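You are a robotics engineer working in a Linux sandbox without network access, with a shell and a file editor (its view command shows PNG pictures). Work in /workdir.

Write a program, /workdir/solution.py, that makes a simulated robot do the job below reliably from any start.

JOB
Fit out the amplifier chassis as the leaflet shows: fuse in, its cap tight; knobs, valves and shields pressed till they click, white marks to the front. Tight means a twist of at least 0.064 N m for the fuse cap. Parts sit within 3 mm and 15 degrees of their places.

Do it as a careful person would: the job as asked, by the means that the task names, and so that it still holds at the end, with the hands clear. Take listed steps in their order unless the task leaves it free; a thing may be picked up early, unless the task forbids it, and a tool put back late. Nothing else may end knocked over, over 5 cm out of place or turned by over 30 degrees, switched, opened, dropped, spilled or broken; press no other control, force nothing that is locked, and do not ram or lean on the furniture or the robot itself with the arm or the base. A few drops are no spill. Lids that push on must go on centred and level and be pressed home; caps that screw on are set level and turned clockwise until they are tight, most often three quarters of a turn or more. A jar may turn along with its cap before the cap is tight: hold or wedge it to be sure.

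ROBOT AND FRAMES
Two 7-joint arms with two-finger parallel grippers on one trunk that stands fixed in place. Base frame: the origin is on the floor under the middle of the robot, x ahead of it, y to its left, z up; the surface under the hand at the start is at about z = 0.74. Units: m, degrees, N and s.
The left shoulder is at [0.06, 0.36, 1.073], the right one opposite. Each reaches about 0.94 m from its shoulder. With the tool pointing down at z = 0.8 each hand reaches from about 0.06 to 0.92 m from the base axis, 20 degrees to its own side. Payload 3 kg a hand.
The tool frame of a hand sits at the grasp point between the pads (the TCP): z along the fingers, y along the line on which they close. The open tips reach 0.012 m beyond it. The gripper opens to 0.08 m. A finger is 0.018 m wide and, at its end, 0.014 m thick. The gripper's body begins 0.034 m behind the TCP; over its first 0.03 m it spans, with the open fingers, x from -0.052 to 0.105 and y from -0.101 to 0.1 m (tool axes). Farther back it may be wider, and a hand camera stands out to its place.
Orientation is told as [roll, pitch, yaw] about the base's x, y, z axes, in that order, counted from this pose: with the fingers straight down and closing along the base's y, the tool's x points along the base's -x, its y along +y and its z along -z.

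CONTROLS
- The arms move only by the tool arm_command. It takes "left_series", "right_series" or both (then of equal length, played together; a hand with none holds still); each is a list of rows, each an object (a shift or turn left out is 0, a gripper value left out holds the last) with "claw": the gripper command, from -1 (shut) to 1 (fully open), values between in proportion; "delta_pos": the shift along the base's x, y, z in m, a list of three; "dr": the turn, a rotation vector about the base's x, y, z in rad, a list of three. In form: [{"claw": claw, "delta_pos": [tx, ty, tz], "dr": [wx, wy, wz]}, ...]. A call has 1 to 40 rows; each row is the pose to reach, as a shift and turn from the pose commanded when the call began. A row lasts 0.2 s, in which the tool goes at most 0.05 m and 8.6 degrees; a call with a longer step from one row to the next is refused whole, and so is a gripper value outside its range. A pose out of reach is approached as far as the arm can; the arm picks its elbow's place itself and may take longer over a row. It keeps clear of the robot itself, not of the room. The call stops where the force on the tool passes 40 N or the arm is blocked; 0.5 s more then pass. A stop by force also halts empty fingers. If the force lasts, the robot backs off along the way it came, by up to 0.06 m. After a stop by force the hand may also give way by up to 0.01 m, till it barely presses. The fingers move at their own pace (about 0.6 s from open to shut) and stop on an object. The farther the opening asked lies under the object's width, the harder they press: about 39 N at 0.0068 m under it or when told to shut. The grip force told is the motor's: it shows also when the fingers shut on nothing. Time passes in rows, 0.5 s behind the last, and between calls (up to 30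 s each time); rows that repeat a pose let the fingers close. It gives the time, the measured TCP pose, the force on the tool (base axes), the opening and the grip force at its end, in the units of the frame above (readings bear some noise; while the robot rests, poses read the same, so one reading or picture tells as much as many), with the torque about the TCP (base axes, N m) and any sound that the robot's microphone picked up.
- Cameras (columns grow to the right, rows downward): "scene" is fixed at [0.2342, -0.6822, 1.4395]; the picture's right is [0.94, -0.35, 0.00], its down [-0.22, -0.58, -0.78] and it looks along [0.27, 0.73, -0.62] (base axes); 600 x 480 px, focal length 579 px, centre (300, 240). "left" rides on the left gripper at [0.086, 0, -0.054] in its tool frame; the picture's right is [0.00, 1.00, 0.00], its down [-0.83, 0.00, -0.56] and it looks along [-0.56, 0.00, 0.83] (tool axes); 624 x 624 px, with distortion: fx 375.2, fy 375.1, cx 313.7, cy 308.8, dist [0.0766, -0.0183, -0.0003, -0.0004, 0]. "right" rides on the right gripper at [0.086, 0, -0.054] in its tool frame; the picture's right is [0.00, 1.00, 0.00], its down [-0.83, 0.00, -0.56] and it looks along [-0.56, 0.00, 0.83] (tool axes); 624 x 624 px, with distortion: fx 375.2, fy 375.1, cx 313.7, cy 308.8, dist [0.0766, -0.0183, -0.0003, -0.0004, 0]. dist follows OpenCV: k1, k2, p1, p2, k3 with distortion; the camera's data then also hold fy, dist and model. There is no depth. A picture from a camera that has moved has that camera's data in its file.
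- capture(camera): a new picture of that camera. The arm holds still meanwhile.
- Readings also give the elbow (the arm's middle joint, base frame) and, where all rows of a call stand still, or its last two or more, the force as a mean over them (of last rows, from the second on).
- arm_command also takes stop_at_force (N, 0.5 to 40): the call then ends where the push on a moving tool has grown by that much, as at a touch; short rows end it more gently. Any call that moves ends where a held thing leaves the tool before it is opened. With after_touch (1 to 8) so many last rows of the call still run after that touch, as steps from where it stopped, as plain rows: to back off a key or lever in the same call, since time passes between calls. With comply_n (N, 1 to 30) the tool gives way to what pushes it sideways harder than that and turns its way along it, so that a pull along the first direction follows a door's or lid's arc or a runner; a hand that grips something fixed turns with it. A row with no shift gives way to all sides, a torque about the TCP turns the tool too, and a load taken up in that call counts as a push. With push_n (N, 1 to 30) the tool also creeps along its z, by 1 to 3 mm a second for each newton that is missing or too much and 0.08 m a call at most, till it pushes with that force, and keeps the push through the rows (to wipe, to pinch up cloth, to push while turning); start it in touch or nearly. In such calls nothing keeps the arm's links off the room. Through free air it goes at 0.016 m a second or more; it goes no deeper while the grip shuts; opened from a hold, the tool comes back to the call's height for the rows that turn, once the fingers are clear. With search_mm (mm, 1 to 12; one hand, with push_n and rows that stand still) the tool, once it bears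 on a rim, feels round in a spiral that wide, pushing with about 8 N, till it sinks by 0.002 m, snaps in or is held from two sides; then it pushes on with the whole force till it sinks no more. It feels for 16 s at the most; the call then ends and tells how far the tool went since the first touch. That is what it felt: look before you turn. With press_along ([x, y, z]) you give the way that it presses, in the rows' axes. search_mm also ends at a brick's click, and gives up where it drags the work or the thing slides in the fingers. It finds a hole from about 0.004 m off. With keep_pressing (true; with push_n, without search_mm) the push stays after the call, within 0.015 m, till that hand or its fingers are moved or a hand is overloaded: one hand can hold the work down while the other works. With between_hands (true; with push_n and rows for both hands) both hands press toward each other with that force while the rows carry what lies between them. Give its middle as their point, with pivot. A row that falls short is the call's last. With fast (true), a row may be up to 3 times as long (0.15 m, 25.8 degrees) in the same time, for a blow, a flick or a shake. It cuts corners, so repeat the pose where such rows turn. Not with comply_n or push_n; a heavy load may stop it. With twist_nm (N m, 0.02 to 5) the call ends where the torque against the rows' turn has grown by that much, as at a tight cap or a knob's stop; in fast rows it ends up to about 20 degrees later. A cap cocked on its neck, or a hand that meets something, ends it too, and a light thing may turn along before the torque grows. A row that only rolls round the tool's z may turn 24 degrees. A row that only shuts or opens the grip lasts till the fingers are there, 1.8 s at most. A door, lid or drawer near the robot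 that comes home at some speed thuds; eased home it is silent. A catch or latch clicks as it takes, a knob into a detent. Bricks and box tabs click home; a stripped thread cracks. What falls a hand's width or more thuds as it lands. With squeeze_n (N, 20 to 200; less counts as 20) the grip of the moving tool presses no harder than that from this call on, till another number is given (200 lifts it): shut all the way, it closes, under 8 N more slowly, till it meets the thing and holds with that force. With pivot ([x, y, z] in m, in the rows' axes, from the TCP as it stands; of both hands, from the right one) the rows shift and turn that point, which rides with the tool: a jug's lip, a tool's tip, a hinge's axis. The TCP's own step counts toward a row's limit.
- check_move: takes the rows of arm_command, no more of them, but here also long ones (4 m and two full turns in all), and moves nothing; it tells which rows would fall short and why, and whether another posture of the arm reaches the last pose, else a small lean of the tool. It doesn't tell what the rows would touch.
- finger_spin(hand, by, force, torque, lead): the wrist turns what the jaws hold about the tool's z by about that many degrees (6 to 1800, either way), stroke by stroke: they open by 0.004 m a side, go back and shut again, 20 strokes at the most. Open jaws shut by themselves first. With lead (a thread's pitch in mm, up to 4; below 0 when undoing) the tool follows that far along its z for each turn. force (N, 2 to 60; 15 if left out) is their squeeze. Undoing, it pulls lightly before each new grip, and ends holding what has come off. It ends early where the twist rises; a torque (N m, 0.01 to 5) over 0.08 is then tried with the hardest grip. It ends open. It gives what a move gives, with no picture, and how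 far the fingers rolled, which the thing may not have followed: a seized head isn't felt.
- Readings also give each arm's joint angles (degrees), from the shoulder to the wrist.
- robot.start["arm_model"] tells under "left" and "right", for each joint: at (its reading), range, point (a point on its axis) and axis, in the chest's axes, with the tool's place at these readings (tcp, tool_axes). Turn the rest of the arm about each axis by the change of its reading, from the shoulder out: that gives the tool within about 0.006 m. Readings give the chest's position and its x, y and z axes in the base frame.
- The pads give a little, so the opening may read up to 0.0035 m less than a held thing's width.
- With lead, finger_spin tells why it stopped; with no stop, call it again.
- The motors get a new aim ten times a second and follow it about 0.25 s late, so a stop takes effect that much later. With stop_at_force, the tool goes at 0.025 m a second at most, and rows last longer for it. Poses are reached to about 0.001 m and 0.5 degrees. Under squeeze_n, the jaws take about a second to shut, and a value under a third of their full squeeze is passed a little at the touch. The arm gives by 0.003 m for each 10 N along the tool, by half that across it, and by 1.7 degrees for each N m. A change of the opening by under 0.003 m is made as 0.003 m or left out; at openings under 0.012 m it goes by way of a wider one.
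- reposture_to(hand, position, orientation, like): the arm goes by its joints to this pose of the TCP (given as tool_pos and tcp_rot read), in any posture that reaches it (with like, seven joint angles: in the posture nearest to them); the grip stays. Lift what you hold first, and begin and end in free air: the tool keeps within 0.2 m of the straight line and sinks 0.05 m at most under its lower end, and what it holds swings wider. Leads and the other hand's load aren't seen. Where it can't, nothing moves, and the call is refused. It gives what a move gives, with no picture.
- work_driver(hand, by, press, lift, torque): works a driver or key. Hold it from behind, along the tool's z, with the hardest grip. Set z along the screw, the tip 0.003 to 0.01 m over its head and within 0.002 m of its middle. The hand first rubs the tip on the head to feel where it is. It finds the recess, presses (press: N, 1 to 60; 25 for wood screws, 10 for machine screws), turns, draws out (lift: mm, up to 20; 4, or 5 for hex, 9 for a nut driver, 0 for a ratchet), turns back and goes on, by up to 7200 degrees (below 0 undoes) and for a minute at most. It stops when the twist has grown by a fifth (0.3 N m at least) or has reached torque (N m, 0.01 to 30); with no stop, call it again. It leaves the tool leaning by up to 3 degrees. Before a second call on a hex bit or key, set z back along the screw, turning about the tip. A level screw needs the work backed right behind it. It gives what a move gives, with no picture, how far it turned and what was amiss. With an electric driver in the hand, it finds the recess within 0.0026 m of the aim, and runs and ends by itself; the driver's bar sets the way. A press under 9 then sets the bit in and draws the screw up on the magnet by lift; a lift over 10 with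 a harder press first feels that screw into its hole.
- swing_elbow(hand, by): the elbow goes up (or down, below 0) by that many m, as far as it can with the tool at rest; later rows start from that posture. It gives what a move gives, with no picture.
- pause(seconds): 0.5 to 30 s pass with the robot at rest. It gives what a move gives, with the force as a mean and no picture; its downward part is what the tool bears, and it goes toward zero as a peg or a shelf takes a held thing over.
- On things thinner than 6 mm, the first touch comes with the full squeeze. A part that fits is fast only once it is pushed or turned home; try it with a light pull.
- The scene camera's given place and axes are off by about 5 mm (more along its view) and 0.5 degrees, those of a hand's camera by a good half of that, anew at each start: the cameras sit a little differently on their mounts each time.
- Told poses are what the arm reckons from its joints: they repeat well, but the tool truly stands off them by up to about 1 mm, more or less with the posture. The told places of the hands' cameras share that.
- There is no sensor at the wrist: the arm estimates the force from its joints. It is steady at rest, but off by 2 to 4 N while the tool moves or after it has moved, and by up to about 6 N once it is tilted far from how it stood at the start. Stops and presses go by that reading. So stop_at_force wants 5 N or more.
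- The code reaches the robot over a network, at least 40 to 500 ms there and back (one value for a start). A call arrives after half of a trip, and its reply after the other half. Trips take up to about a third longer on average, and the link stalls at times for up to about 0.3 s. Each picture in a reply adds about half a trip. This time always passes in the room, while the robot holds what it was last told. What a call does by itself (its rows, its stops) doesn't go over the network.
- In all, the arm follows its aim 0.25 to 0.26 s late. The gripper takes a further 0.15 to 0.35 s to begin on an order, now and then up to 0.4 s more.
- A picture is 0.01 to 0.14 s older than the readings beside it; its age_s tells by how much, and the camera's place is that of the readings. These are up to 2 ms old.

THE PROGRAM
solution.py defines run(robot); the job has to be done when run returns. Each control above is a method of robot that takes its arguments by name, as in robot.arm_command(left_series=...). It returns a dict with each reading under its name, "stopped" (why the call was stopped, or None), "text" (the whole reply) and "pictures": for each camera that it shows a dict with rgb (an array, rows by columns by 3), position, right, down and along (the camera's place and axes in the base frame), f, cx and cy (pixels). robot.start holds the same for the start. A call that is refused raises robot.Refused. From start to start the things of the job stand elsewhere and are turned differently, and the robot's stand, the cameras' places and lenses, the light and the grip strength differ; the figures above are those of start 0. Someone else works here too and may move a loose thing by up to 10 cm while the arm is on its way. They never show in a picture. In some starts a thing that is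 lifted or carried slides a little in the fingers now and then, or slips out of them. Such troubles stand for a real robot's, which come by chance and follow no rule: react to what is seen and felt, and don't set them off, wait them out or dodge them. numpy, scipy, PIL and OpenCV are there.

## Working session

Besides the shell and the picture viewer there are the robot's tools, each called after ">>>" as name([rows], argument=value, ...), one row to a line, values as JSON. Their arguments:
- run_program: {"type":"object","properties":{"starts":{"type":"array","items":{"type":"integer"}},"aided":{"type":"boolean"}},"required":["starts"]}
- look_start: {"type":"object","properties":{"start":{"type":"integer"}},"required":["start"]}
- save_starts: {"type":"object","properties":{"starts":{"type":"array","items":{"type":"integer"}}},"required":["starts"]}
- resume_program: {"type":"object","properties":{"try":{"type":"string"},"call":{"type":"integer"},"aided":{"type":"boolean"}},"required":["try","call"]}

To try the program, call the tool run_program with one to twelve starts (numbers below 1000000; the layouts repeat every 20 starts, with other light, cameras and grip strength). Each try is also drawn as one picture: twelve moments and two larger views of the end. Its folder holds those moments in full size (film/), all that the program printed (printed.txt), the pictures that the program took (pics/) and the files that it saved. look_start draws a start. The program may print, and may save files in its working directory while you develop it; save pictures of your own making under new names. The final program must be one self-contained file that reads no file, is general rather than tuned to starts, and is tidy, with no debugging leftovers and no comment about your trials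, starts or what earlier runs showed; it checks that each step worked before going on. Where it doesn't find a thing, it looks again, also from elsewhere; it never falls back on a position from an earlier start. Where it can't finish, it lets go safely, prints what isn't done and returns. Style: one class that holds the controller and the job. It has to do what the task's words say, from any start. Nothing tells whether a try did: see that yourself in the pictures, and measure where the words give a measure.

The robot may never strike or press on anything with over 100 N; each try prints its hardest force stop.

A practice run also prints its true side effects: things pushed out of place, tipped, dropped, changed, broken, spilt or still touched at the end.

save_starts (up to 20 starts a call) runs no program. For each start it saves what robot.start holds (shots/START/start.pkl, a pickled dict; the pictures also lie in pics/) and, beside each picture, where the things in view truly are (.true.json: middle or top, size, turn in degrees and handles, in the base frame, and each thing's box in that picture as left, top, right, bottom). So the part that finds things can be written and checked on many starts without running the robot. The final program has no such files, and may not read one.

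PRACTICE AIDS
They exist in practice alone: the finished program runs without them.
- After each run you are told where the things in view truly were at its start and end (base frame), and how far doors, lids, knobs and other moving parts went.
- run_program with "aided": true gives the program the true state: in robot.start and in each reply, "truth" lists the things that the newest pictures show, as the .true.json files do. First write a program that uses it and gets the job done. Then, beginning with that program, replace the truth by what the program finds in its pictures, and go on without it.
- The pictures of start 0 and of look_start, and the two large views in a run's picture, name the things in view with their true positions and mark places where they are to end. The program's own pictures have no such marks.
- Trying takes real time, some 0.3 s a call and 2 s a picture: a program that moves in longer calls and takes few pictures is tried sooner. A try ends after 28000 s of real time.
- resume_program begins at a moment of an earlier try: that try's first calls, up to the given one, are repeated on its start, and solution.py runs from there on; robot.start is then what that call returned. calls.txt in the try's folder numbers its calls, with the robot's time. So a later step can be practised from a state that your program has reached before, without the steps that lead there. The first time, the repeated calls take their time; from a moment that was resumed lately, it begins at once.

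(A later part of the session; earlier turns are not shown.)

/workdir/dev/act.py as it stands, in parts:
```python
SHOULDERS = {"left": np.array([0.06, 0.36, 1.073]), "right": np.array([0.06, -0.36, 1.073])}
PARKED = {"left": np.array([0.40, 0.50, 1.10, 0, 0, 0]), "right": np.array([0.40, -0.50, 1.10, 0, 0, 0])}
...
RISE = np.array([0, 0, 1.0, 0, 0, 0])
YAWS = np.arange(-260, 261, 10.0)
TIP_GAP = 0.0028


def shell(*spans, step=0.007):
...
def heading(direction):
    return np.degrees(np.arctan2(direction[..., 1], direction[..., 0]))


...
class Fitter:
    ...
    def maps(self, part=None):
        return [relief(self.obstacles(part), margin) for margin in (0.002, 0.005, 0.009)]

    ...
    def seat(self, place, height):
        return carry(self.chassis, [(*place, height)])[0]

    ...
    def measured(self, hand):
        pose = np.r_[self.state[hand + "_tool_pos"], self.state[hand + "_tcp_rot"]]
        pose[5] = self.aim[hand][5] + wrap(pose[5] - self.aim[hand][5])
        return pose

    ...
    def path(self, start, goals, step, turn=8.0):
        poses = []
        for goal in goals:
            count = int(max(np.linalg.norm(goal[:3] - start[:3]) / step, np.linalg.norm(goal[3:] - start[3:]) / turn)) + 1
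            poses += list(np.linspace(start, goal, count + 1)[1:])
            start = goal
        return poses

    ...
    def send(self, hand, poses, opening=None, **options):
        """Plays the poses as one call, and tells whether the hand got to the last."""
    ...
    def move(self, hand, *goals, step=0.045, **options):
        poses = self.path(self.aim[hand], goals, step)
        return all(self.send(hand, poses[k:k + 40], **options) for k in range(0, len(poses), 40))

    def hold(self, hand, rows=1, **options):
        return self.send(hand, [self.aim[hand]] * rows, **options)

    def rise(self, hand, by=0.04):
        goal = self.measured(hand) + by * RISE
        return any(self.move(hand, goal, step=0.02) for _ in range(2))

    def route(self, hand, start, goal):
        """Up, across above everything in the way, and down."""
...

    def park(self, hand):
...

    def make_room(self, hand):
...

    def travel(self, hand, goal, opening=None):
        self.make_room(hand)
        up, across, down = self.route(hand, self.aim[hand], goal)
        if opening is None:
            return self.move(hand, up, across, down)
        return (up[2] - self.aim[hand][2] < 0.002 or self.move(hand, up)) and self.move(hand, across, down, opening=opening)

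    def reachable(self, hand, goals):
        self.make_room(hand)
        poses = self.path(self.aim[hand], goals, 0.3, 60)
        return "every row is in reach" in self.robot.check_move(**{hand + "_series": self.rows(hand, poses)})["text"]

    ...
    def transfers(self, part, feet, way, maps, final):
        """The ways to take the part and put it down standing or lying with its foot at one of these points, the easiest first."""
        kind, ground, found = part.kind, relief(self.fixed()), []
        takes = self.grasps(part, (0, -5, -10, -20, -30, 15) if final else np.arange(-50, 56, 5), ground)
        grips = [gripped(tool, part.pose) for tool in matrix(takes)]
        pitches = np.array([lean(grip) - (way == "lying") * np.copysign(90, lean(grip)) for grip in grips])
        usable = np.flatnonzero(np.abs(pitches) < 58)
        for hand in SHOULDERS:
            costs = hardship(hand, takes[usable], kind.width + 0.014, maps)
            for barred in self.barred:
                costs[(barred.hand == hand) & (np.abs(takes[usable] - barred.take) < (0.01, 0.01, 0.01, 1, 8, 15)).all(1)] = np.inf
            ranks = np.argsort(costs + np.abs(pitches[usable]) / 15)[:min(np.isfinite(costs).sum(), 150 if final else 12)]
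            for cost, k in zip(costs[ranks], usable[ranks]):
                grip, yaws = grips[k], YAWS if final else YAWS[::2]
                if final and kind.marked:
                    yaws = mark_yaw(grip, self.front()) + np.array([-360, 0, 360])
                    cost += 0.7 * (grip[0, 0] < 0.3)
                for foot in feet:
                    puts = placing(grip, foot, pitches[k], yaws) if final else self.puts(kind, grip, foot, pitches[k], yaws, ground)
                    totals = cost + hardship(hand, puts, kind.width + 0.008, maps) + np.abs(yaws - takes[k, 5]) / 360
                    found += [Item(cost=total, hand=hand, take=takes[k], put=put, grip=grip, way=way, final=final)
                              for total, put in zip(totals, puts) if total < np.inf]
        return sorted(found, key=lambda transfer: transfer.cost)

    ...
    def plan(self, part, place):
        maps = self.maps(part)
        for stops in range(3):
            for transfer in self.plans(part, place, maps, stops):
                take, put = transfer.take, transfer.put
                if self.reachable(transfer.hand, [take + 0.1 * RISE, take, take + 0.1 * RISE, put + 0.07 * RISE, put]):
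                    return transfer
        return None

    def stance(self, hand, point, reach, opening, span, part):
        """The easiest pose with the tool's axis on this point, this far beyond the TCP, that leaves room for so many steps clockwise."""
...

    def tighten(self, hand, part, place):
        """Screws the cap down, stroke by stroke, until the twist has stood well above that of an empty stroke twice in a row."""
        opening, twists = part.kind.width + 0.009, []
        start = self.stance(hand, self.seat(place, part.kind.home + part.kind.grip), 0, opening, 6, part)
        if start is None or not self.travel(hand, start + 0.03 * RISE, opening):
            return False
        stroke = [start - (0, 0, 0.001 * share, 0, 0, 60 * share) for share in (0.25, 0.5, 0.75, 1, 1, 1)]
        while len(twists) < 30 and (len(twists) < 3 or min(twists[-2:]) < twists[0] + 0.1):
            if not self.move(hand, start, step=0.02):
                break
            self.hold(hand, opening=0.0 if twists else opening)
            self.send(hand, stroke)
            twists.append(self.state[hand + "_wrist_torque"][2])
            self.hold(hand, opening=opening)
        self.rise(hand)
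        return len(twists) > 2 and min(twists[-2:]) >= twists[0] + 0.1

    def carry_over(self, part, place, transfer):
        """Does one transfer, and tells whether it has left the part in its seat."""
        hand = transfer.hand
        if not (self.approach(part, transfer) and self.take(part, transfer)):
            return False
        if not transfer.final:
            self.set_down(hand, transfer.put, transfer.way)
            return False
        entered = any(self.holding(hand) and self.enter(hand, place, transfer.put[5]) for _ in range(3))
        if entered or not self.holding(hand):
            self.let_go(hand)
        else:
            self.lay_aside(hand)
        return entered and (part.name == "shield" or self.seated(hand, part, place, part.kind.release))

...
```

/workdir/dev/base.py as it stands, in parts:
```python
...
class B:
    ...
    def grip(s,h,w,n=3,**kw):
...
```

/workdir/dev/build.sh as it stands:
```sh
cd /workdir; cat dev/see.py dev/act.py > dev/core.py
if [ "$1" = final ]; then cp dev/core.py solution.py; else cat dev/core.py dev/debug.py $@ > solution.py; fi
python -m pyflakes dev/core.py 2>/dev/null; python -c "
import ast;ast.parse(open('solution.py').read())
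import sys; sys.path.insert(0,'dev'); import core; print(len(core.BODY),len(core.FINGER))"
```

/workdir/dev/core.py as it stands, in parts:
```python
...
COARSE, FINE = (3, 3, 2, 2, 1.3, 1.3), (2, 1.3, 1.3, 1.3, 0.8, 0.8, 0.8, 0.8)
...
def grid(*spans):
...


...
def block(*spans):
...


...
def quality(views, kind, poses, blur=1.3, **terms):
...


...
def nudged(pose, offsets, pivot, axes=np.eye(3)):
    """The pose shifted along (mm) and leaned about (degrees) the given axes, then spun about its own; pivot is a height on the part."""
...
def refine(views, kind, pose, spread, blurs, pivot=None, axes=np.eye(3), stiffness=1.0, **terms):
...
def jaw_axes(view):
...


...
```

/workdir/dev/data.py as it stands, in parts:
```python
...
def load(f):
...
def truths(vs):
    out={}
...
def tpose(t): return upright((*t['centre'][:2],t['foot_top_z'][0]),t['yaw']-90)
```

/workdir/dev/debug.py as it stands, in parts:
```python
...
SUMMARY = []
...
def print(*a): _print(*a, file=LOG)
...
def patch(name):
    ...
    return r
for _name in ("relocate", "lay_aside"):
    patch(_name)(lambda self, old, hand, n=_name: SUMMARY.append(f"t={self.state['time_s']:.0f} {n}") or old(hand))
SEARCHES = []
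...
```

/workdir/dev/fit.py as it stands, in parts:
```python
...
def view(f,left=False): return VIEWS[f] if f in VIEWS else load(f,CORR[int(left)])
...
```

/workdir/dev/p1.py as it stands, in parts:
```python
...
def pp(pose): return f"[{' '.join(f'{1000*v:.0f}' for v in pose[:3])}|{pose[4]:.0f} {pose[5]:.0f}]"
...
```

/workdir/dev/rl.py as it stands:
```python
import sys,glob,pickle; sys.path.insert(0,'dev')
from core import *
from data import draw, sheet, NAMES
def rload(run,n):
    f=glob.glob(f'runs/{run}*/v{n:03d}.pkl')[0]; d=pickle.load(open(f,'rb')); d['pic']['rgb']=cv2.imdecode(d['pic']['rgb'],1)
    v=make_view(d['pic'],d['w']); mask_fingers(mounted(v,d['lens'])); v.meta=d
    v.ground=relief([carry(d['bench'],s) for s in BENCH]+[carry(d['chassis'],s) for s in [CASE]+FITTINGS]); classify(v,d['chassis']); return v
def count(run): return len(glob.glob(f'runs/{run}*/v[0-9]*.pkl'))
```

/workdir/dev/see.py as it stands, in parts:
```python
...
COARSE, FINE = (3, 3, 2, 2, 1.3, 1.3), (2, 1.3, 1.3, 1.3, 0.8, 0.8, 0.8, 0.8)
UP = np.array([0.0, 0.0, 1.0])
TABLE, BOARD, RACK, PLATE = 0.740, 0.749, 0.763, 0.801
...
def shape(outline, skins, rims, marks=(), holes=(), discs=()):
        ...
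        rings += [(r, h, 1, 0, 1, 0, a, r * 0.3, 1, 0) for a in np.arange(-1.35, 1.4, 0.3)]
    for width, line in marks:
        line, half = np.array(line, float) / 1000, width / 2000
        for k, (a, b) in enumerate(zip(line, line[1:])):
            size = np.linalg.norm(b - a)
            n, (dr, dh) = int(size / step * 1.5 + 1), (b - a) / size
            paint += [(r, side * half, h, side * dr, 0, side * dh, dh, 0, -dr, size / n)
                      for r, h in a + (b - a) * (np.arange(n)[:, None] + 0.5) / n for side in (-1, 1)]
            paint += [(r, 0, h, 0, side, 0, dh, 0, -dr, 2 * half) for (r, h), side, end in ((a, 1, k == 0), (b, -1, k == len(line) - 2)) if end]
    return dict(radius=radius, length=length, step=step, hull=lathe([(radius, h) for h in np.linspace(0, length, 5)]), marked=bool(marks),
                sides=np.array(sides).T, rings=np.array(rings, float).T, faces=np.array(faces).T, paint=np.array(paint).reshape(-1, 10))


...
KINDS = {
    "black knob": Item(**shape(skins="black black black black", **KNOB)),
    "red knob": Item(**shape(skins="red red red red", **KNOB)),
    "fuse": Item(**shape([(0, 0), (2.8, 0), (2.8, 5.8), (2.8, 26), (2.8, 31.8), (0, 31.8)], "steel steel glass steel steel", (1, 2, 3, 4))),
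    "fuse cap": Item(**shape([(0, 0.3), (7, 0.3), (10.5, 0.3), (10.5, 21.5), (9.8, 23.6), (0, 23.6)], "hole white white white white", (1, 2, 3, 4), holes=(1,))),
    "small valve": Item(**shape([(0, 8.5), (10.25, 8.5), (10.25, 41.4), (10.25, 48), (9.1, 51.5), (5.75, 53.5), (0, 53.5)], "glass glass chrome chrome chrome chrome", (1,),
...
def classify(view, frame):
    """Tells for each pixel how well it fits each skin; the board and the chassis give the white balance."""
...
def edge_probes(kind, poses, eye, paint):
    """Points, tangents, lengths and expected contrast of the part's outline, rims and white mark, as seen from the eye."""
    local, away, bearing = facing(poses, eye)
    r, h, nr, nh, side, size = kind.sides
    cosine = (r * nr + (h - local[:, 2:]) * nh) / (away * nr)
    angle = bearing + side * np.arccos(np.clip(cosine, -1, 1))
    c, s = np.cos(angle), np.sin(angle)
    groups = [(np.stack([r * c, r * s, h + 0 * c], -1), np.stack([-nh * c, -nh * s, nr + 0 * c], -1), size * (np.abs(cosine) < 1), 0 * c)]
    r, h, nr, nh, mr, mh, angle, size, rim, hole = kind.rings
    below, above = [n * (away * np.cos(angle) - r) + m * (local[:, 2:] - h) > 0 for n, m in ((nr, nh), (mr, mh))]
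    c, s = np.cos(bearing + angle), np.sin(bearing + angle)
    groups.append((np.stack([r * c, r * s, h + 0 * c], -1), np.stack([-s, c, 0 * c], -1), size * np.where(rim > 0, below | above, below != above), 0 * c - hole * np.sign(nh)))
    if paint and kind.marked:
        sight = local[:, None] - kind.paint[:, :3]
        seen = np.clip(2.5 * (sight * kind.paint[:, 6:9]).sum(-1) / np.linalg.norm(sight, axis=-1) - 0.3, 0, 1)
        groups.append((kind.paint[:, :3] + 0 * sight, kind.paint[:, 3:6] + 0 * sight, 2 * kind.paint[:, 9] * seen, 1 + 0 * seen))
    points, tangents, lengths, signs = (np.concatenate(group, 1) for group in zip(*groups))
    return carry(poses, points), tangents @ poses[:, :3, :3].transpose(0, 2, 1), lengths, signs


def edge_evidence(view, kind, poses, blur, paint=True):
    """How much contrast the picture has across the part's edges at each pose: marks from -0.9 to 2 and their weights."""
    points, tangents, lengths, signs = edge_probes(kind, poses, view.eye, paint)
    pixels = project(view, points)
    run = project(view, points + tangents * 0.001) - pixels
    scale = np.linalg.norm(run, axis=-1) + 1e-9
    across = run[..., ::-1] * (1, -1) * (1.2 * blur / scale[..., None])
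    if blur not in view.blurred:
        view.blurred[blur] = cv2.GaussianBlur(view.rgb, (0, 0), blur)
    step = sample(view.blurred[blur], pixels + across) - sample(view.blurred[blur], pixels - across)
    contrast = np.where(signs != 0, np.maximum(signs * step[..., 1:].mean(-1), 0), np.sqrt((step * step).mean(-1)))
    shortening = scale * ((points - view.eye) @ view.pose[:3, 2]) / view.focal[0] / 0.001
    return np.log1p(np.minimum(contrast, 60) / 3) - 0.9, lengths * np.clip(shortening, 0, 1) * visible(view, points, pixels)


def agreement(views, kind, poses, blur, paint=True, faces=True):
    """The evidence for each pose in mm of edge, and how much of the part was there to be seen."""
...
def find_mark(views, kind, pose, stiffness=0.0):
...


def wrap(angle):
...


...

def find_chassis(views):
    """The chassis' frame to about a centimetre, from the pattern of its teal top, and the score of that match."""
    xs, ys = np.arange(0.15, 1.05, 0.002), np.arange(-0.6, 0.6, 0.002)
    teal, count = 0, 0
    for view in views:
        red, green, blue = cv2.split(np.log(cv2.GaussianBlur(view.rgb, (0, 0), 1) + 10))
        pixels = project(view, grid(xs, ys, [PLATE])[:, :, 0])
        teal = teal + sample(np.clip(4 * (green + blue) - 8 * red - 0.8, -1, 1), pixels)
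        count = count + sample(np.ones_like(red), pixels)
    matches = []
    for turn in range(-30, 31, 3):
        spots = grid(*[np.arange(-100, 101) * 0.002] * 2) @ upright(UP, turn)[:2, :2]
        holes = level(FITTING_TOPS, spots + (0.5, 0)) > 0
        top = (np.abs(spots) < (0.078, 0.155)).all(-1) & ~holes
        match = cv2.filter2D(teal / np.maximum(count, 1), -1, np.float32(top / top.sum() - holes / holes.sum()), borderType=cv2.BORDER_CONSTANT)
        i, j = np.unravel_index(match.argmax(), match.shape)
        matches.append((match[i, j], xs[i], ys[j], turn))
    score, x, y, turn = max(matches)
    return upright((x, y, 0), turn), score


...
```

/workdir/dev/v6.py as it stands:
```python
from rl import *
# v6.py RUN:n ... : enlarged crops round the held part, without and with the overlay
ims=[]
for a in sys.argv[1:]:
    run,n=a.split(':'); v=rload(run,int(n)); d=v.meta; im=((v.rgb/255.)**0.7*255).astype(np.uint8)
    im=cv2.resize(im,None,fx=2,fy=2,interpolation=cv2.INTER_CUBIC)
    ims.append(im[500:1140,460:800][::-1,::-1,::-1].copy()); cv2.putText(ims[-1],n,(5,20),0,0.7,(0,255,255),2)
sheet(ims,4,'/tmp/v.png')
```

```bash
cd /workdir; cat > /tmp/t1.py <<'EOF'
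def track_held(view, kind, pose):
    """Where the part sits in the fingers now: it may have slid down, spun and tipped between the pads."""
    axes, pivot = jaw_axes(view), (view.tool[:3, 3] - pose[:3, 3]) @ pose[:3, 2]
    pose = refine([view], kind, pose, (0.2, 0.3, 0, 0, 0, 0, 0), FINE[3:], pivot, axes, faces=False)
    drops, slip = np.arange(3, min(1000 * (pivot - kind.length) - 10, -5), -0.75), np.zeros(7)
    for axis, turns in ((6, np.arange(-45, 46, 3) * kind.marked), (4, np.arange(-21, 22, 1.5))):
        trials = np.tile(slip, (len(drops) * len(turns), 1))
        trials[:, [2, axis]] = block(drops, turns)
        doubt = (trials != 0) @ (0, 0, 0.05, 0, 0.08, 0, 0.03) + np.abs(trials) @ (0, 0, 0.002, 0, 0.002, 0, 0.002)
        slip = trials[(quality([view], kind, nudged(pose, trials, pivot, axes), 1, faces=False) - doubt).argmax()]
    spread = (0.3, 0.3, 0, 0, 0, 0, 0) + (slip != 0) * (0, 0, 0.4, 0, 0.7, 0, 2)
    return refine([view], kind, nudged(pose, slip, pivot, axes)[0], spread, FINE[3:], pivot, axes, faces=False)
EOF
time python dev/h1.py /tmp/t1.py; python - <<'EOF'
import pickle,numpy as np
np.set_printoptions(precision=1,suppress=True,linewidth=170)
bad=lambda e: abs(e[0])>1.3 or abs(e[2])>2 or e[3]>3 or abs(e[4])>7
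for r in pickle.load(open('/tmp/h1.pkl','rb')):
    if r[2] in('slide','spin') and bad(r[4]): print(r[:3],r[3][[2,4,6]],r[4])
EOF
```

```text
(7, 'fuse cap', 'slide') [6.1 0.  0. ] [-0.5 -0.   0.7  4.1  0. ]
(10, 'small valve', 'slide') [10.5  0.   0. ] [ -6.7   0.3 -18.9   7.7   0.3]
(11, 'small valve', 'slide') [8.4 0.  0. ] [ -4.8  -0.1 -20.5   4.7  -0.9]
(12, 'small valve', 'slide') [4.7 0.  0. ] [0.5 0.3 4.7 0.5 0.7]
(17, 'rectifier', 'slide') [8. 0. 0.] [-0.6 -0.1  0.2  0.7 -8.6]
(17, 'rectifier', 'spin') [ 0.   0.  12.7] [ -0.   -0.1  -0.    0.5 -11.9]
(18, 'rectifier', 'spin') [  0.    0.  -29.3] [  0.1   0.2   0.    0.5 -28.8]
(19, 'rectifier', 'spin') [ 0.   0.  14.8] [ 0.1 -0.3 -0.   0.5  7.8]
(20, 'power valve', 'slide') [4.1 0.  0. ] [-2.5  0.2  4.1  0.5 -0.9]
(21, 'power valve', 'slide') [9.4 0.  0. ] [-6.1 -0.   1.2  4.8 -1.7]
(22, 'power valve', 'slide') [3.8 0.  0. ] [-1.4 -0.1  0.7  0.9 -0. ]
(22, 'power valve', 'spin') [  0.    0.  -18.1] [24.2 -0.5  2.3 15.6 -7.2]
(24, 'black knob', 'slide') [5.3 0.  0. ] [ 1.5  0.  -0.9  0.8  0.3]
(25, 'black knob', 'slide') [3.9 0.  0. ] [ 1.7 -0.1 -1.2  1.  -0.3]
(29, 'fuse cap', 'slide') [5.1 0.  0. ] [ 1.1  0.1  1.8  3.4 -0. ]
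(32, 'small valve', 'slide') [6.4 0.  0. ] [ -5.1  -0.4 -19.6   4.9   5.7]
(33, 'small valve', 'slide') [11.2  0.   0. ] [-1.   0.4 -0.5  3.3  1.1]
(38, 'rectifier', 'slide') [9.5 0.  0. ] [-1.6  0.1  1.3  0.7  1.6]
(38, 'rectifier', 'spin') [  0.    0.  -28.5] [-1.3  0.2  1.1  0.7  2.6]
(39, 'power valve', 'slide') [4.2 0.  0. ] [-2.5  0.5  4.2  0.5  2. ]
(40, 'power valve', 'slide') [11.5  0.   0. ] [-6.1 -0.6  0.3  5.  -0.1]
(40, 'power valve', 'spin') [  0.    0.  -23.2] [-4.6 -0.6  0.8  2.5 -3.3]
(41, 'power valve', 'slide') [4.1 0.  0. ] [-6.7 -0.5  0.8  4.5  1.5]
(41, 'power valve', 'spin') [  0.    0.  -26.7] [-15.2  -0.4  -8.7  10.2   1. ]
(43, 'black knob', 'slide') [3.1 0.  0. ] [ 1.9 -0.1 -0.5  0.9  3.8]
(49, 'small valve', 'slide') [6.5 0.  0. ] [-4.1 -0.3  0.8  6.7 -0.4]
(49, 'small valve', 'spin') [ 0.   0.  22.4] [-3.5 -0.1  0.3  7.   0.6]
(57, 'red knob', 'slide') [6.4 0.  0. ] [-1.6 -0.   1.1  0.7  0.2]
(58, 'fuse', 'slide') [4. 0. 0.] [ 0.7 -0.   4.   0.5 -0. ]
(61, 'small valve', 'slide') [9. 0. 0.] [ 1.8  0.   0.5  2.8 -0.3]
(66, 'power valve', 'slide') [3.7 0.  0. ] [-2.1 -0.4  3.7  0.5 -1.3]
(71, 'fuse', 'slide') [6. 0. 0.] [-0.2  0.5  6.   0.5 -0. ]
(80, 'power valve', 'slide') [3.3 0.  0. ] [-13.2  -0.4 -10.    8.8  -1.4]
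(85, 'fuse', 'slide') [4.9 0.  0. ] [ 0.2  0.6  4.9  0.5 -0. ]
(86, 'small valve', 'slide') [8.5 0.  0. ] [ -7.3   0.1 -19.4   8.7   0.4]
(87, 'small valve', 'slide') [4.6 0.  0. ] [ -6.5   0.2 -20.1   6.6  -0.4]
(95, 'black knob', 'slide') [3.9 0.  0. ] [-2.5 -0.1  0.6  0.5  0.2]
(103, 'power valve', 'slide') [4.6 0.  0. ] [-2.8 -0.4  4.6  0.5 -1.4]
(115, 'rectifier', 'slide') [7.9 0.  0. ] [-5.6 -0.3  1.   3.4  3.8]
(117, 'power valve', 'slide') [8.4 0.  0. ] [-1.5 -0.8  0.4  0.9 -8.7]
(117, 'power valve', 'spin') [ 0.   0.  19.3] [-0.1 -0.9 -0.   0.5 -8.9]
(122, 'fuse', 'slide') [4.5 0.  0. ] [ 0.1 -0.1  4.5  0.5  0. ]
(124, 'small valve', 'slide') [11.7  0.   0. ] [ -6.3  -0.2 -19.4   7.5  -1.3]
(125, 'small valve', 'slide') [6.5 0.  0. ] [-1.3 -0.1  0.5  1.  -1.1]multiprocessing.pool.RemoteTraceback: 
"""
Traceback (most recent call last):
  File "/workdir/dev/h1.py", line 20, in one
    P=core.track_held(v,k,nudged(T,o,pivot,jaw_axes(v))[0])
  File "<string>", line 8, in track_held
ValueError: shape mismatch: value array of shape (372,3) could not be broadcast to indexing result of shape (558,2)
"""

The above exception was the direct cause of the following exception:

Traceback (most recent call last):
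  File "/workdir/dev/h1.py", line 26, in <module>
    R=[r for rs in Pool(2).map(one,range(len(SET))) for r in rs]
                   ~~~~~~~~~~~^^^^^^^^^^^^^^^^^^^^^
ValueError: shape mismatch: value array of shape (372,3) could not be broadcast to indexing result of shape (558,2)

real	0m1.106s
user	0m1.366s
sys	0m0.326s
```

```bash
cd /workdir; sed -i 's/trials\[:, \[2, axis\]\] = block(drops, turns)/trials[:, [2, axis]] = grid(drops, turns).reshape(-1, 2)/' /tmp/t1.py; cat > /tmp/show.py <<'EOF'
import pickle,sys,numpy as np
np.set_printoptions(precision=1,suppress=True,linewidth=170)
bad=lambda e: abs(e[0])>1.3 or abs(e[2])>2 or e[3]>3 or abs(e[4])>7
for r in pickle.load(open('/tmp/h1.pkl','rb')):
    if r[2] in sys.argv[1:] and bad(r[4]): print(*r[:3],r[3][[2,4,6]],r[4])
EOF
time python dev/h1.py /tmp/t1.py && python /tmp/show.py slide spin | head -30
```

```text
                 none    slide     spin     lean     both
black knob      0/28     0/28     3/28     0/28     1/28  rms none [0.14 0.23 0.   0.52 0.  ]
red knob        0/8      0/8      0/8      0/8      1/8   rms none [0.05 0.28 0.01 0.52 0.  ]
fuse            1/9      4/9      1/9      2/9      4/9   rms none [3.86 0.54 1.71 6.98 0.  ]
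fuse cap        0/9      1/9      0/9      3/9      1/9   rms none [0.37 0.11 0.25 1.11 0.  ]
small valve     1/27     1/27     6/27     5/27     8/27  rms none [0.83 0.2  0.23 1.27 0.  ]
shield          0/18     0/18     0/18     0/18     0/18  rms none [0.1  0.1  0.   0.52 0.  ]
rectifier       0/11     0/11     7/11     2/11     4/11  rms none [0.08 0.22 0.   0.52 0.  ]
power valve     1/18     1/18     3/18     6/18     2/18  rms none [ 0.19  0.23  0.    0.52 10.81]
49 ('014_start144', 63) small valve [-4.2  -0.18  1.17  6.04 -0.01]
117 ('runs/012_start109/14d.pkl', None) power valve [  0.21  -0.51  -0.     0.52 -45.85]
122 ('runs/012_start116/04d.pkl', None) fuse [11.56  0.03  5.14 20.87 -0.  ]
3 black knob spin [ 0.   0.  10.1] [ 0.2  1.4 -0.   0.5 10.1]
7 fuse cap slide [6.1 0.  0. ] [ 0.8 -0.1  0.7  3.   0. ]
11 small valve spin [ 0.   0.  11.3] [ 0.4  1.7  0.   0.5 11.3]
17 rectifier spin [ 0.   0.  12.7] [ -0.   -0.    0.    0.5 -11.4]
18 rectifier spin [  0.    0.  -29.3] [  0.1   0.2   0.    0.5 -29.3]
19 rectifier spin [ 0.   0.  14.8] [0.4 0.6 0.  0.5 8.8]
25 black knob spin [0. 0. 8.] [-0.3  1.3 -0.   0.5  8. ]
27 fuse slide [3.5 0.  0. ] [-7.9  0.8  6.9 16.7 -0. ]
38 rectifier spin [  0.    0.  -28.5] [ -0.    0.2  -0.    0.5 -28.5]
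40 power valve spin [  0.    0.  -23.2] [ -0.2  -0.   -0.    0.5 -41.9]
41 power valve spin [  0.    0.  -26.7] [ -0.2   0.1  -0.    0.5 -51.4]
49 small valve slide [6.5 0.  0. ] [-4.4 -0.2  1.1  6.7  0. ]
49 small valve spin [ 0.   0.  22.4] [-2.9  0.1  0.8  4.   1.8]
50 rectifier spin [  0.    0.  -13.2] [  0.1   0.2  -0.    0.5 -13.2]
51 rectifier spin [  0.    0.  -25.3] [  0.1   0.8   0.    0.5 -25.3]
54 black knob spin [0.  0.  9.9] [-0.4  1.6  0.   0.5  9.9]
58 fuse slide [4. 0. 0.] [ 0.1 -0.1  5.6  0.5  0. ]
71 fuse slide [6. 0. 0.] [-0.1  0.5  6.   0.5  0. ]
73 small valve spin [ 0.   0.  12.8] [0.2 0.9 0.  0.5 7.7]
79 power valve spin [ 0.   0.  -9.9] [-0.9 -2.6  0.   0.5 -9.9]
101 small valve spin [  0.    0.  -14.5] [ -0.2  -1.9   0.    0.5 -14.5]
112 small valve spin [0.  0.  9.7] [ 0.5  1.4 -0.   0.5  9.7]
115 rectifier spin [ 0.  0. -8.] [-0.2 -0.8  0.   0.5 -8. ]
117 power valve slide [8.4 0.  0. ] [ -0.5  -0.5   0.5   0.5 -43.9]
122 fuse slide [4.5 0.  0. ] [ 9.9 -0.   6.4 21.2 -0. ]
122 fuse spin [ 0.  0. -0.] [11.6  0.   5.1 20.9 -0. ]
125 small valve spin [ 0.   0.  10.2] [ 0.   1.4 -0.   0.5 10.2]
real	1m49.049s
user	2m16.098s
sys	0m9.412s
```

```bash
cd /workdir; cp dev/see.py dev/see_024.py; cp dev/act.py dev/act_024.py; python - <<'EOF'
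s=open('dev/see.py').read()
s=s.replace("""for (r, h), side, end in ((a, 1, k == 0), (b, -1, k == len(line) - 2)) if end]""","""for (r, h), side, end in ((a, 1, k == 0), (b, -1, k == len(line) - 2)) for _ in range(2 * end)]""")
s=s.replace("(r, 0, h, 0, side, 0, dh, 0, -dr, 2 * half) for","(r, 0, h, 0, side, 0, dh, 0, -dr, half) for")
s=s.replace("""    shortening = scale""","""    if paint and kind.marked:
        flanks = contrast[:, -len(kind.paint):].reshape(len(poses), -1, 2)
        contrast[:, -len(kind.paint):] = np.minimum(flanks, PAIR * flanks[..., ::-1]).reshape(len(poses), -1)
    shortening = scale""")
s=s.replace("UP = np.array","PAIR = 2\nUP = np.array",1)
open('dev/see.py','w').write(s)
EOF
sh dev/build.sh
cat > dev/m1.py <<'EOF'
from rl import *
import data, core
from multiprocessing import Pool
cv2.setNumThreads(1)
# mark finding on resting parts against the truth
def one(job):
    run,n=job
    if n is None: v=data.load(run); classify(v,v.frame)
    else: v=rload(run,n)
    if not v.meta.get('truth') or v.meta.get('grip') is not None: return []
    out=[]
    for t in data.truths([v]):
        k=KINDS[t['name']]
        if not k.marked or t['tilt']>3: continue
        T=data.tpose(t); d=np.linalg.norm(T[:2,3]-v.tool[:2,3])
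        if d>0.02 or v.opening<0.01: continue
        off=abs(wrap(heading(T[:3,0])-heading(v.eye-T[:3,3])))
        P=refine([v],k,T,(1,1,0,0,0,0,0),COARSE,paint=False); es=[]
        for core.PAIR in (1e6,3,1.5,1):
            Q=refine([v],k,find_mark([v],k,P),(.8,.8,0,0,0,0,3),FINE,faces=False); es.append(wrap(heading(Q[:3,0])-heading(T[:3,0])))
        out.append((t['name'],off,es,job))
    return out
jobs=[(r,n) for r in ('024_start160','024_start176','014_start144') for n in range(10,count(r))]+[(f,None) for f in glob.glob('runs/012*/??[af].pkl')]
R=[r for rs in Pool(2).map(one,jobs) for r in rs]
for name in KINDS:
    for lo,hi in ((0,50),(50,70),(70,180)):
        a=np.array([r[2] for r in R if r[0]==name and lo<=r[1]<hi])
        if len(a): print(f'{name:12s} {lo}-{hi} n={len(a)} med',np.median(np.abs(a),0),'>7:',(np.abs(a)>7).sum(0),'>20:',(np.abs(a)>20).sum(0))
EOF
time python dev/m1.py
```

```text
1125 168
black knob   0-50 n=62 med [0.69 0.69 0.71 0.63] >7: [1 1 1 1] >20: [1 1 1 1]
black knob   70-180 n=6 med [0.12 0.12 0.12 0.14] >7: [0 0 0 0] >20: [0 0 0 0]
red knob     0-50 n=20 med [0.33 0.33 0.4  0.38] >7: [0 0 0 0] >20: [0 0 0 0]
red knob     50-70 n=2 med [0.77 0.74 0.64 0.43] >7: [0 0 0 0] >20: [0 0 0 0]
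small valve  0-50 n=78 med [0.81 0.84 0.85 0.73] >7: [14 14 15 15] >20: [14 14 14 14]
small valve  70-180 n=2 med [9.07 9.18 9.31 8.83] >7: [1 1 1 1] >20: [0 0 0 0]
rectifier    50-70 n=19 med [4.35 4.29 4.15 3.87] >7: [4 3 3 3] >20: [1 1 1 1]
rectifier    70-180 n=10 med [4.55 4.77 4.69 4.59] >7: [1 1 1 1] >20: [0 0 0 0]
power valve  0-50 n=38 med [1.18 1.2  1.07 1.09] >7: [0 0 1 1] >20: [0 0 0 0]
power valve  50-70 n=2 med [0.49 0.58 0.83 0.42] >7: [0 0 0 0] >20: [0 0 0 0]
power valve  70-180 n=2 med [1.6  1.62 2.01 2.48] >7: [0 0 0 0] >20: [0 0 0 0]
real	1m6.338s
user	1m33.550s
sys	0m8.761s
```

```bash
cd /workdir; cat > /tmp/t1.py <<'EOF'
PAIR=float(__import__('os').environ['PAIR'])
def track_held(view, kind, pose):
    """Where the part sits in the fingers now: it may have slid down, spun and tipped between the pads."""
    axes, pivot = jaw_axes(view), (view.tool[:3, 3] - pose[:3, 3]) @ pose[:3, 2]
    pose = refine([view], kind, pose, (0.2, 0.2, 0, 0, 0, 0, 0), FINE[3:], pivot, axes, paint=False, faces=False)
    drops, slip = np.arange(3, min(1000 * (pivot - kind.length) - 10, -5), -0.75), np.zeros(7)
    for axis, turns in ((6, np.arange(-45, 46, 3) * kind.marked), (4, np.arange(-21, 22, 1.5))):
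        trials = np.tile(slip, (len(drops) * len(turns), 1))
        trials[:, [2, axis]] = grid(drops, turns).reshape(-1, 2)
        doubt = (trials != 0) @ (0, 0, 0.05, 0, 0.08, 0, 0.01) + np.abs(trials) @ (0, 0, 0.002, 0, 0.004, 0, 0.001)
        slip = trials[(quality([view], kind, nudged(pose, trials, pivot, axes), 1, faces=False) - doubt).argmax()]
    spread = (0.2, 0.2, 0, 0, 0, 0, 1) + (slip != 0) * (0, 0, 0.4, 0, 0.7, 0, 1)
    return refine([view], kind, nudged(pose, slip, pivot, axes)[0], spread, FINE[3:], pivot, axes, faces=False)
EOF
for p in 1e6 1.5; do PAIR=$p python dev/h1.py /tmp/t1.py none,spin,both; done;  python /tmp/show.py spin | head -30
```

```text
                 none     spin     both
black knob      0/28     0/28     0/28  rms none [0.12 0.16 0.   0.52 0.92]
red knob        0/8      0/8      0/8   rms none [0.05 0.28 0.01 0.52 0.22]
fuse            0/9      0/9      4/9   rms none [0.09 0.45 0.   0.52 0.  ]
fuse cap        1/9      1/9      0/9   rms none [0.39 0.07 0.24 1.14 0.  ]
small valve     1/27     1/27     1/27  rms none [0.61 0.17 0.18 0.89 1.43]
shield          0/18     0/18     0/18  rms none [0.1  0.09 0.   0.52 0.  ]
rectifier       2/11     2/11     2/11  rms none [0.11 0.2  0.   0.52 6.24]
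power valve     3/18     3/18     3/18  rms none [ 0.13  0.26  0.    0.52 18.91]
7 ('024_start160', 40) fuse cap [ 1.17 -0.15  0.73  3.07  0.  ]
17 ('024_start160', 84) rectifier [  0.02   0.01   0.     0.52 -12.71]
18 ('024_start160', 85) rectifier [  0.11   0.21   0.     0.52 -15.15]
40 ('024_start176', 98) power valve [ -0.17   0.07  -0.     0.52 -45.62]
41 ('024_start176', 99) power valve [ -0.19   0.13  -0.     0.52 -49.07]
49 ('014_start144', 63) small valve [-3.06  0.04  0.91  3.77  1.51]
117 ('runs/012_start109/14d.pkl', None) power valve [ -0.12  -0.87  -0.     0.52 -43.88]
                 none     spin     both
black knob      0/28     0/28     0/28  rms none [0.12 0.16 0.   0.52 0.92]
red knob        0/8      0/8      0/8   rms none [0.05 0.29 0.01 0.52 0.28]
fuse            0/9      0/9      4/9   rms none [0.09 0.45 0.   0.52 0.  ]
fuse cap        1/9      1/9      0/9   rms none [0.39 0.07 0.24 1.14 0.  ]
small valve     1/27     1/27     1/27  rms none [0.58 0.16 0.2  0.87 1.52]
shield          0/18     0/18     0/18  rms none [0.1  0.09 0.   0.52 0.  ]
rectifier       2/11     2/11     3/11  rms none [0.1  0.2  0.   0.52 7.55]
power valve     3/18     3/18     3/18  rms none [ 0.14  0.26  0.    0.52 19.01]
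7 ('024_start160', 40) fuse cap [ 1.17 -0.15  0.73  3.07  0.  ]
17 ('024_start160', 84) rectifier [ -0.01  -0.06  -0.     0.52 -18.39]
18 ('024_start160', 85) rectifier [  0.14   0.21   0.     0.52 -15.27]
40 ('024_start176', 98) power valve [ -0.18   0.07  -0.     0.52 -45.33]
41 ('024_start176', 99) power valve [ -0.18   0.12  -0.     0.52 -49.46]
49 ('014_start144', 63) small valve [-2.92  0.04  0.84  3.66  1.41]
117 ('runs/012_start109/14d.pkl', None) power valve [ -0.11  -0.87  -0.     0.52 -44.48]
7 fuse cap spin [0. 0. 0.] [ 1.2 -0.2  0.7  3.1  0. ]
17 rectifier spin [  0.    0.  -20.3] [ -0.1  -0.1  -0.    0.5 -19.9]
18 rectifier spin [  0.    0.  -14.2] [  0.1   0.2   0.    0.5 -14.6]
40 power valve spin [  0.    0.  -28.7] [ -0.2   0.1  -0.    0.5 -75. ]
41 power valve spin [ 0.   0.  10.8] [ -0.2   0.1  -0.    0.5 -35.6]
49 small valve spin [ 0.   0.  16.6] [-4.8 -0.2  1.5  6.3 -0.3]
117 power valve spin [  0.    0.  -21.3] [ -0.1  -0.9  -0.    0.5 -53.8]
```

```bash
cd /workdir; cp dev/see_024.py dev/see.py; sh dev/build.sh; cat > /tmp/t1.py <<'EOF'
def track_held(view, kind, pose):
    """Where the part sits in the fingers now: it may have slid down, spun and tipped between the pads."""
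    axes, pivot = jaw_axes(view), (view.tool[:3, 3] - pose[:3, 3]) @ pose[:3, 2]
    pose = refine([view], kind, pose, (0.2, 0.2, 0, 0, 0, 0, 0), FINE[3:], pivot, axes, paint=False, faces=False)
    drops, spin = np.arange(3, min(1000 * (pivot - kind.length) - 10, -5), -0.75), 0
    for leans, paint in (([0], False), (np.arange(-21, 22, 1.5), True)):
        slips = np.zeros((len(drops) * len(leans), 7))
        slips[:, [2, 4, 6]] = block(drops, leans, [spin])
        doubt = (slips != 0) @ (0, 0, 0.05, 0, 0.1, 0, 0) + np.abs(slips) @ (0, 0, 0.002, 0, 0.004, 0, 0)
        slip = slips[(quality([view], kind, nudged(pose, slips, pivot, axes), 1, paint=paint, faces=False) - doubt).argmax()]
        if kind.marked:
            slips = slip * (1, 1, 1, 1, 1, 1, 0) + np.outer(np.arange(-90, 91, 3), np.eye(7)[6])
            slip = slips[(agreement([view], kind, nudged(pose, slips, pivot, axes), 1.3, faces=False)[0] - 0.7 * np.abs(slips[:, 6])).argmax()]
            spin = slip[6]
    spread = (0.2, 0.2, 0, 0, 0, 0, 1) + (slip != 0) * (0, 0, 0.4, 0, 0.7, 0, 1)
    return refine([view], kind, nudged(pose, slip, pivot, axes)[0], spread, FINE[3:], pivot, axes, faces=False)
EOF
time python dev/h1.py /tmp/t1.py;  python /tmp/show.py spin slide | head -30; python dev/v6.py 014_start144:61 014_start144:62 014_start144:63 024_start160:40
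```

```text
1125 168
                 none    slide     spin     lean     both
black knob      0/28     0/28     0/28     0/28     0/28  rms none [0.12 0.16 0.   0.52 0.82]
red knob        0/8      0/8      0/8      0/8      0/8   rms none [0.05 0.28 0.01 0.52 0.23]
fuse            0/9      4/9      0/9      3/9      3/9   rms none [0.09 0.45 0.   0.52 0.  ]
fuse cap        1/9      0/9      1/9      3/9      1/9   rms none [0.39 0.07 0.24 1.14 0.  ]
small valve     1/27     1/27     1/27     7/27     1/27  rms none [0.59 0.16 0.19 0.89 1.33]
shield          0/18     0/18     0/18     0/18     0/18  rms none [0.1  0.09 0.   0.52 0.  ]
rectifier       3/11     0/11     4/11     7/11     1/11  rms none [0.12 0.21 0.   0.52 4.86]
power valve     0/18     1/18     0/18     5/18     0/18  rms none [0.13 0.21 0.   0.52 1.98]
7 ('024_start160', 40) fuse cap [ 1.17 -0.15  0.73  3.07  0.  ]
17 ('024_start160', 84) rectifier [  0.    -0.02  -0.     0.52 -10.02]
18 ('024_start160', 85) rectifier [ 0.12  0.18  0.    0.52 -9.88]
19 ('024_start160', 90) rectifier [0.32 0.48 0.   0.52 7.43]
49 ('014_start144', 63) small valve [-2.97  0.01  0.82  3.75  1.29]
7 fuse cap spin [0. 0. 0.] [ 1.2 -0.2  0.7  3.1  0. ]
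17 rectifier spin [ 0.   0.  12.7] [ -0.   -0.   -0.    0.5 -11.4]
18 rectifier spin [  0.    0.  -29.3] [  0.1   0.2   0.    0.5 -29.1]
19 rectifier spin [ 0.   0.  14.8] [0.3 0.5 0.  0.5 8.1]
41 power valve slide [4.1 0.  0. ] [-1.6 -0.   0.5  1.5  1.1]
49 small valve slide [6.5 0.  0. ] [-3.2  0.   0.7  4.8  1.5]
49 small valve spin [ 0.   0.  22.4] [-3.  -0.   0.8  3.7  0.9]
51 rectifier spin [  0.    0.  -25.3] [  0.1   0.3   0.    0.5 -41.3]
58 fuse slide [4. 0. 0.] [ 0.1 -0.1  5.6  0.5 -0. ]
71 fuse slide [6. 0. 0.] [-0.1  0.5  6.   0.5  0. ]
85 fuse slide [4.9 0.  0. ] [0.1 0.9 4.9 0.5 0. ]
122 fuse slide [4.5 0.  0. ] [ 0.1 -0.1  4.5  0.5 -0. ]
real	0m56.503s
user	1m32.230s
sys	0m8.041s
```

View /tmp/v.png

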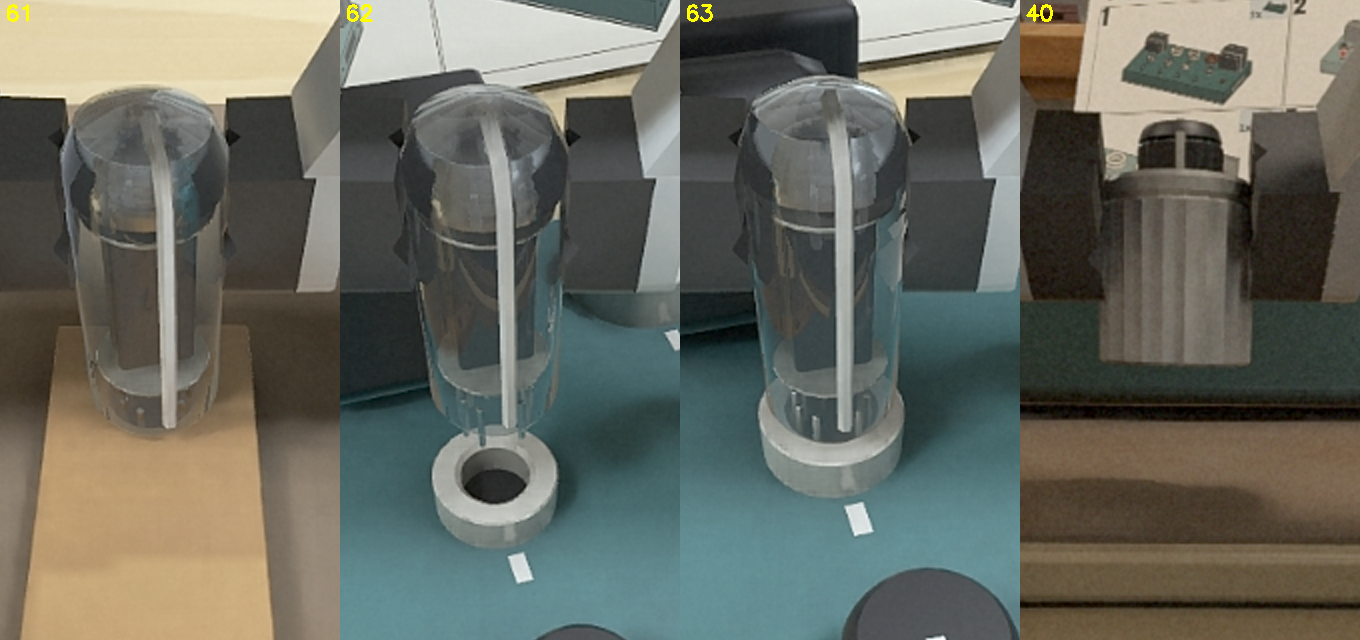

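```bash
cd /workdir; python - <<'EOF'
import re
s=open('dev/see.py').read()
a=s.index('def track_held'); b=s.index('def find_chassis')
s=s[:a]+open('/tmp/t1.py').read()+"\n\n"+s[b:]
open('dev/see.py','w').write(s)

s=open('dev/act.py').read()
s=s.replace('''TIP_GAP = 0.0028
''','''POSTURE = [0, 0, 0, 120, 0, 60, 0]
TIP_GAP = 0.0028
''')
a=s.index('    def travel('); b=s.index('    def reachable(')
s=s[:a]+'''    def unwind(self, hand):
        """Brings an arm whose shoulder has wound up back to its plain posture, and tells whether it did."""
        if np.abs(self.state[hand + "_joint angles"])[[0, 2]].max() < 100:
            return False
        self.park(hand)
        try:
            self.state = self.robot.reposture_to(hand=hand, position=PARKED[hand][:3].tolist(), orientation=[0, 0, 0], like=POSTURE)
        except self.robot.Refused:
            return False
        self.aim[hand] = PARKED[hand].copy()
        return True

    def travel(self, hand, goal, opening=None):
        self.make_room(hand)
        for _ in range(2):
            up, across, down = self.route(hand, self.aim[hand], goal)
            if opening is None:
                arrived = self.move(hand, up, across, down)
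            else:
                arrived = (up[2] - self.aim[hand][2] < 0.002 or self.move(hand, up)) and self.move(hand, across, down, opening=opening)
            if arrived or "out of reach" not in self.state["text"] or not self.unwind(hand):
                break
        return arrived

'''+s[b:]
s=s.replace('''        maps = self.maps(part)
        for stops in range(3):''','''        maps = self.maps(part)
        for hand in SHOULDERS:
            self.unwind(hand)
        for stops in range(3):''')
s=s.replace("cost += 0.7 * (grip[0, 0] < 0.3)","cost += 3 * np.clip(0.6 - grip[0, 0], 0, 0.5)")
a=s.index('    def tighten('); b=s.index('    def carry_over(')
s=s[:a]+'''    def twist(self, hand, start, turn, opening):
        """Turns the cap clockwise in one stroke; tells the twist that it bore at the end, which falls away as the fingers open."""
        if not self.move(hand, start, step=0.02):
            return 0.0
        self.hold(hand, opening=0.0)
        self.send(hand, self.path(start, [start - (0, 0, turn / 60000, 0, 0, turn)], 0.01, 16))
        borne = self.state[hand + "_wrist_torque"][2]
        self.hold(hand, opening=opening)
        return borne - self.state[hand + "_wrist_torque"][2]

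    def tighten(self, hand, part, place):
        """Screws the cap down by half turns, until it withstands two short strokes in a row with more than the twist asked for."""
        opening, tight = part.kind.width + 0.009, False
        start = self.stance(hand, self.seat(place, part.kind.home + part.kind.grip), 0, opening, 6, part)
        if start is None or not self.travel(hand, start + 0.03 * RISE, opening):
            return False
        for _ in range(10):
            for _ in range(3):
                self.twist(hand, start, 60, opening)
            tight = all(self.twist(hand, start, turn, opening) > TIGHT for turn in (5, 3))
            if tight:
                break
        self.rise(hand)
        return tight

'''+s[b:]
s=s.replace("TIP_GAP = 0.0028\n","TIP_GAP = 0.0028\nTIGHT = 0.08\n")
open('dev/act.py','w').write(s)

s=open('dev/debug.py').read()
s=s.replace('''for _name in ("relocate", "lay_aside"):''','''@patch("twist")
def _(self, old, hand, start, turn, opening):
    r = old(hand, start, turn, opening); print(f"   twist {turn}: {r:.2f}")
    if turn < 10 and r > 0.05: SUMMARY.append(f"twist {r:.2f}")
    return r
@patch("unwind")
def _(self, old, hand):
    j = self.state[hand + "_joint angles"]; r = old(hand)
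    if r or max(abs(j[0]), abs(j[2])) > 100: print("   unwound", r, hand, j, self.state[hand + "_joint angles"], pp(self.measured(hand))); SEARCHES.append("U" if r else "U!")
    return r
for _name in ("relocate", "lay_aside"):''')
open('dev/debug.py','w').write(s)
EOF
sh dev/build.sh; cat dev/p1.py
```

```text
1125 168
import sys,glob,json,time,pickle; sys.path.insert(0,'dev')
from core import *
from data import NAMES
cv2.setNumThreads(1)
def pp(pose): return f"[{' '.join(f'{1000*v:.0f}' for v in pose[:3])}|{pose[4]:.0f} {pose[5]:.0f}]"
class R:
    start={h+k:v for h in SHOULDERS for k,v in (("_tool_pos",PARKED[h][:3]),("_tcp_rot",np.zeros(3)))}
def scene(l,head):
    T=[]
    for f in glob.glob(f'shots/{l}/pics/*.true.json'):
        d=json.load(open(f)); d=d if isinstance(d,list) else d.get('things',d)
        T+=[t for t in d if not any(t['name']==o['name'] and np.linalg.norm(np.subtract(t['centre'],o['centre']))<0.005 for o in T)]
    me=Fitter(R); me.reachable=lambda *a:True
    c=[t for t in T if 'chassis' in t['name']][0]['centre']; me.chassis=me.bench=upright((*c[:2],0))
    for t in T:
        if t['name'] in NAMES:
            n=NAMES[t['name']]; k=KINDS[n]
            if t['tilt']>45: p=lying(head); p[:3,3]=np.array(t['centre'])-p[:3,2]*k.length/2
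            else: p=upright((*t['centre'][:2],t['foot_top_z'][0]),t['yaw']-90)
            me.loose.append(Item(name=n,kind=k,pose=p))
    return me
def play(me,name,place,only=None):
    out=[]; t0=time.time()
    parts=[p for p in me.loose if p.name==name]
    if not parts: return
    part=me.search(name)
    if only is None or attitude(part.pose)!='standing':
        for _ in range(4):
            tr=me.plan(part,place)
            if not tr: out.append('NONE'); break
            out.append(f"{tr.hand[0]} {tr.cost:.1f} {pp(tr.take)}>{pp(tr.put)}")
            part.pose=matrix(tr.put)@tr.grip
            if tr.final: break
            if tr.way=='standing': part.pose=upright(np.r_[part.pose[:2,3],level(relief(me.fixed()),part.pose[:3,3])],heading(part.pose[:3,0]))
        if tr and name!='fuse':
            me.aim[tr.hand]=tr.put; me.held=None
            k=part.kind
            st=me.stance(tr.hand,me.seat(place,k.home+k.grip),0,0.029,6,part) if name=='fuse cap' else me.stance(tr.hand,me.seat(place,k.release+k.length),0.013,0,0,part)
            if st is None or st[4]: out.append('stance '+('NONE' if st is None else pp(st)))
        if len(out)>1 or not tr or tr.cost>3.5: print('  ',name,place,f'{time.time()-t0:.0f}s',' ; '.join(out),flush=True)
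    part.pose=upright(me.seat(place,part.kind.home),180); me.forget(part); me.fitted.append(part)
if __name__=='__main__':
  for l in map(int,sys.argv[2:]):
    for i,head in enumerate(map(float,sys.argv[1].split(','))):
        me=scene(l,head)
        if i and all(attitude(p.pose)=='standing' for p in me.loose): break
        print('layout',l,me.chassis[:2,3],head,len(me.loose),flush=True)
        for name,k in KINDS.items():
            for place in k.places: play(me,name,place,i or None)
```

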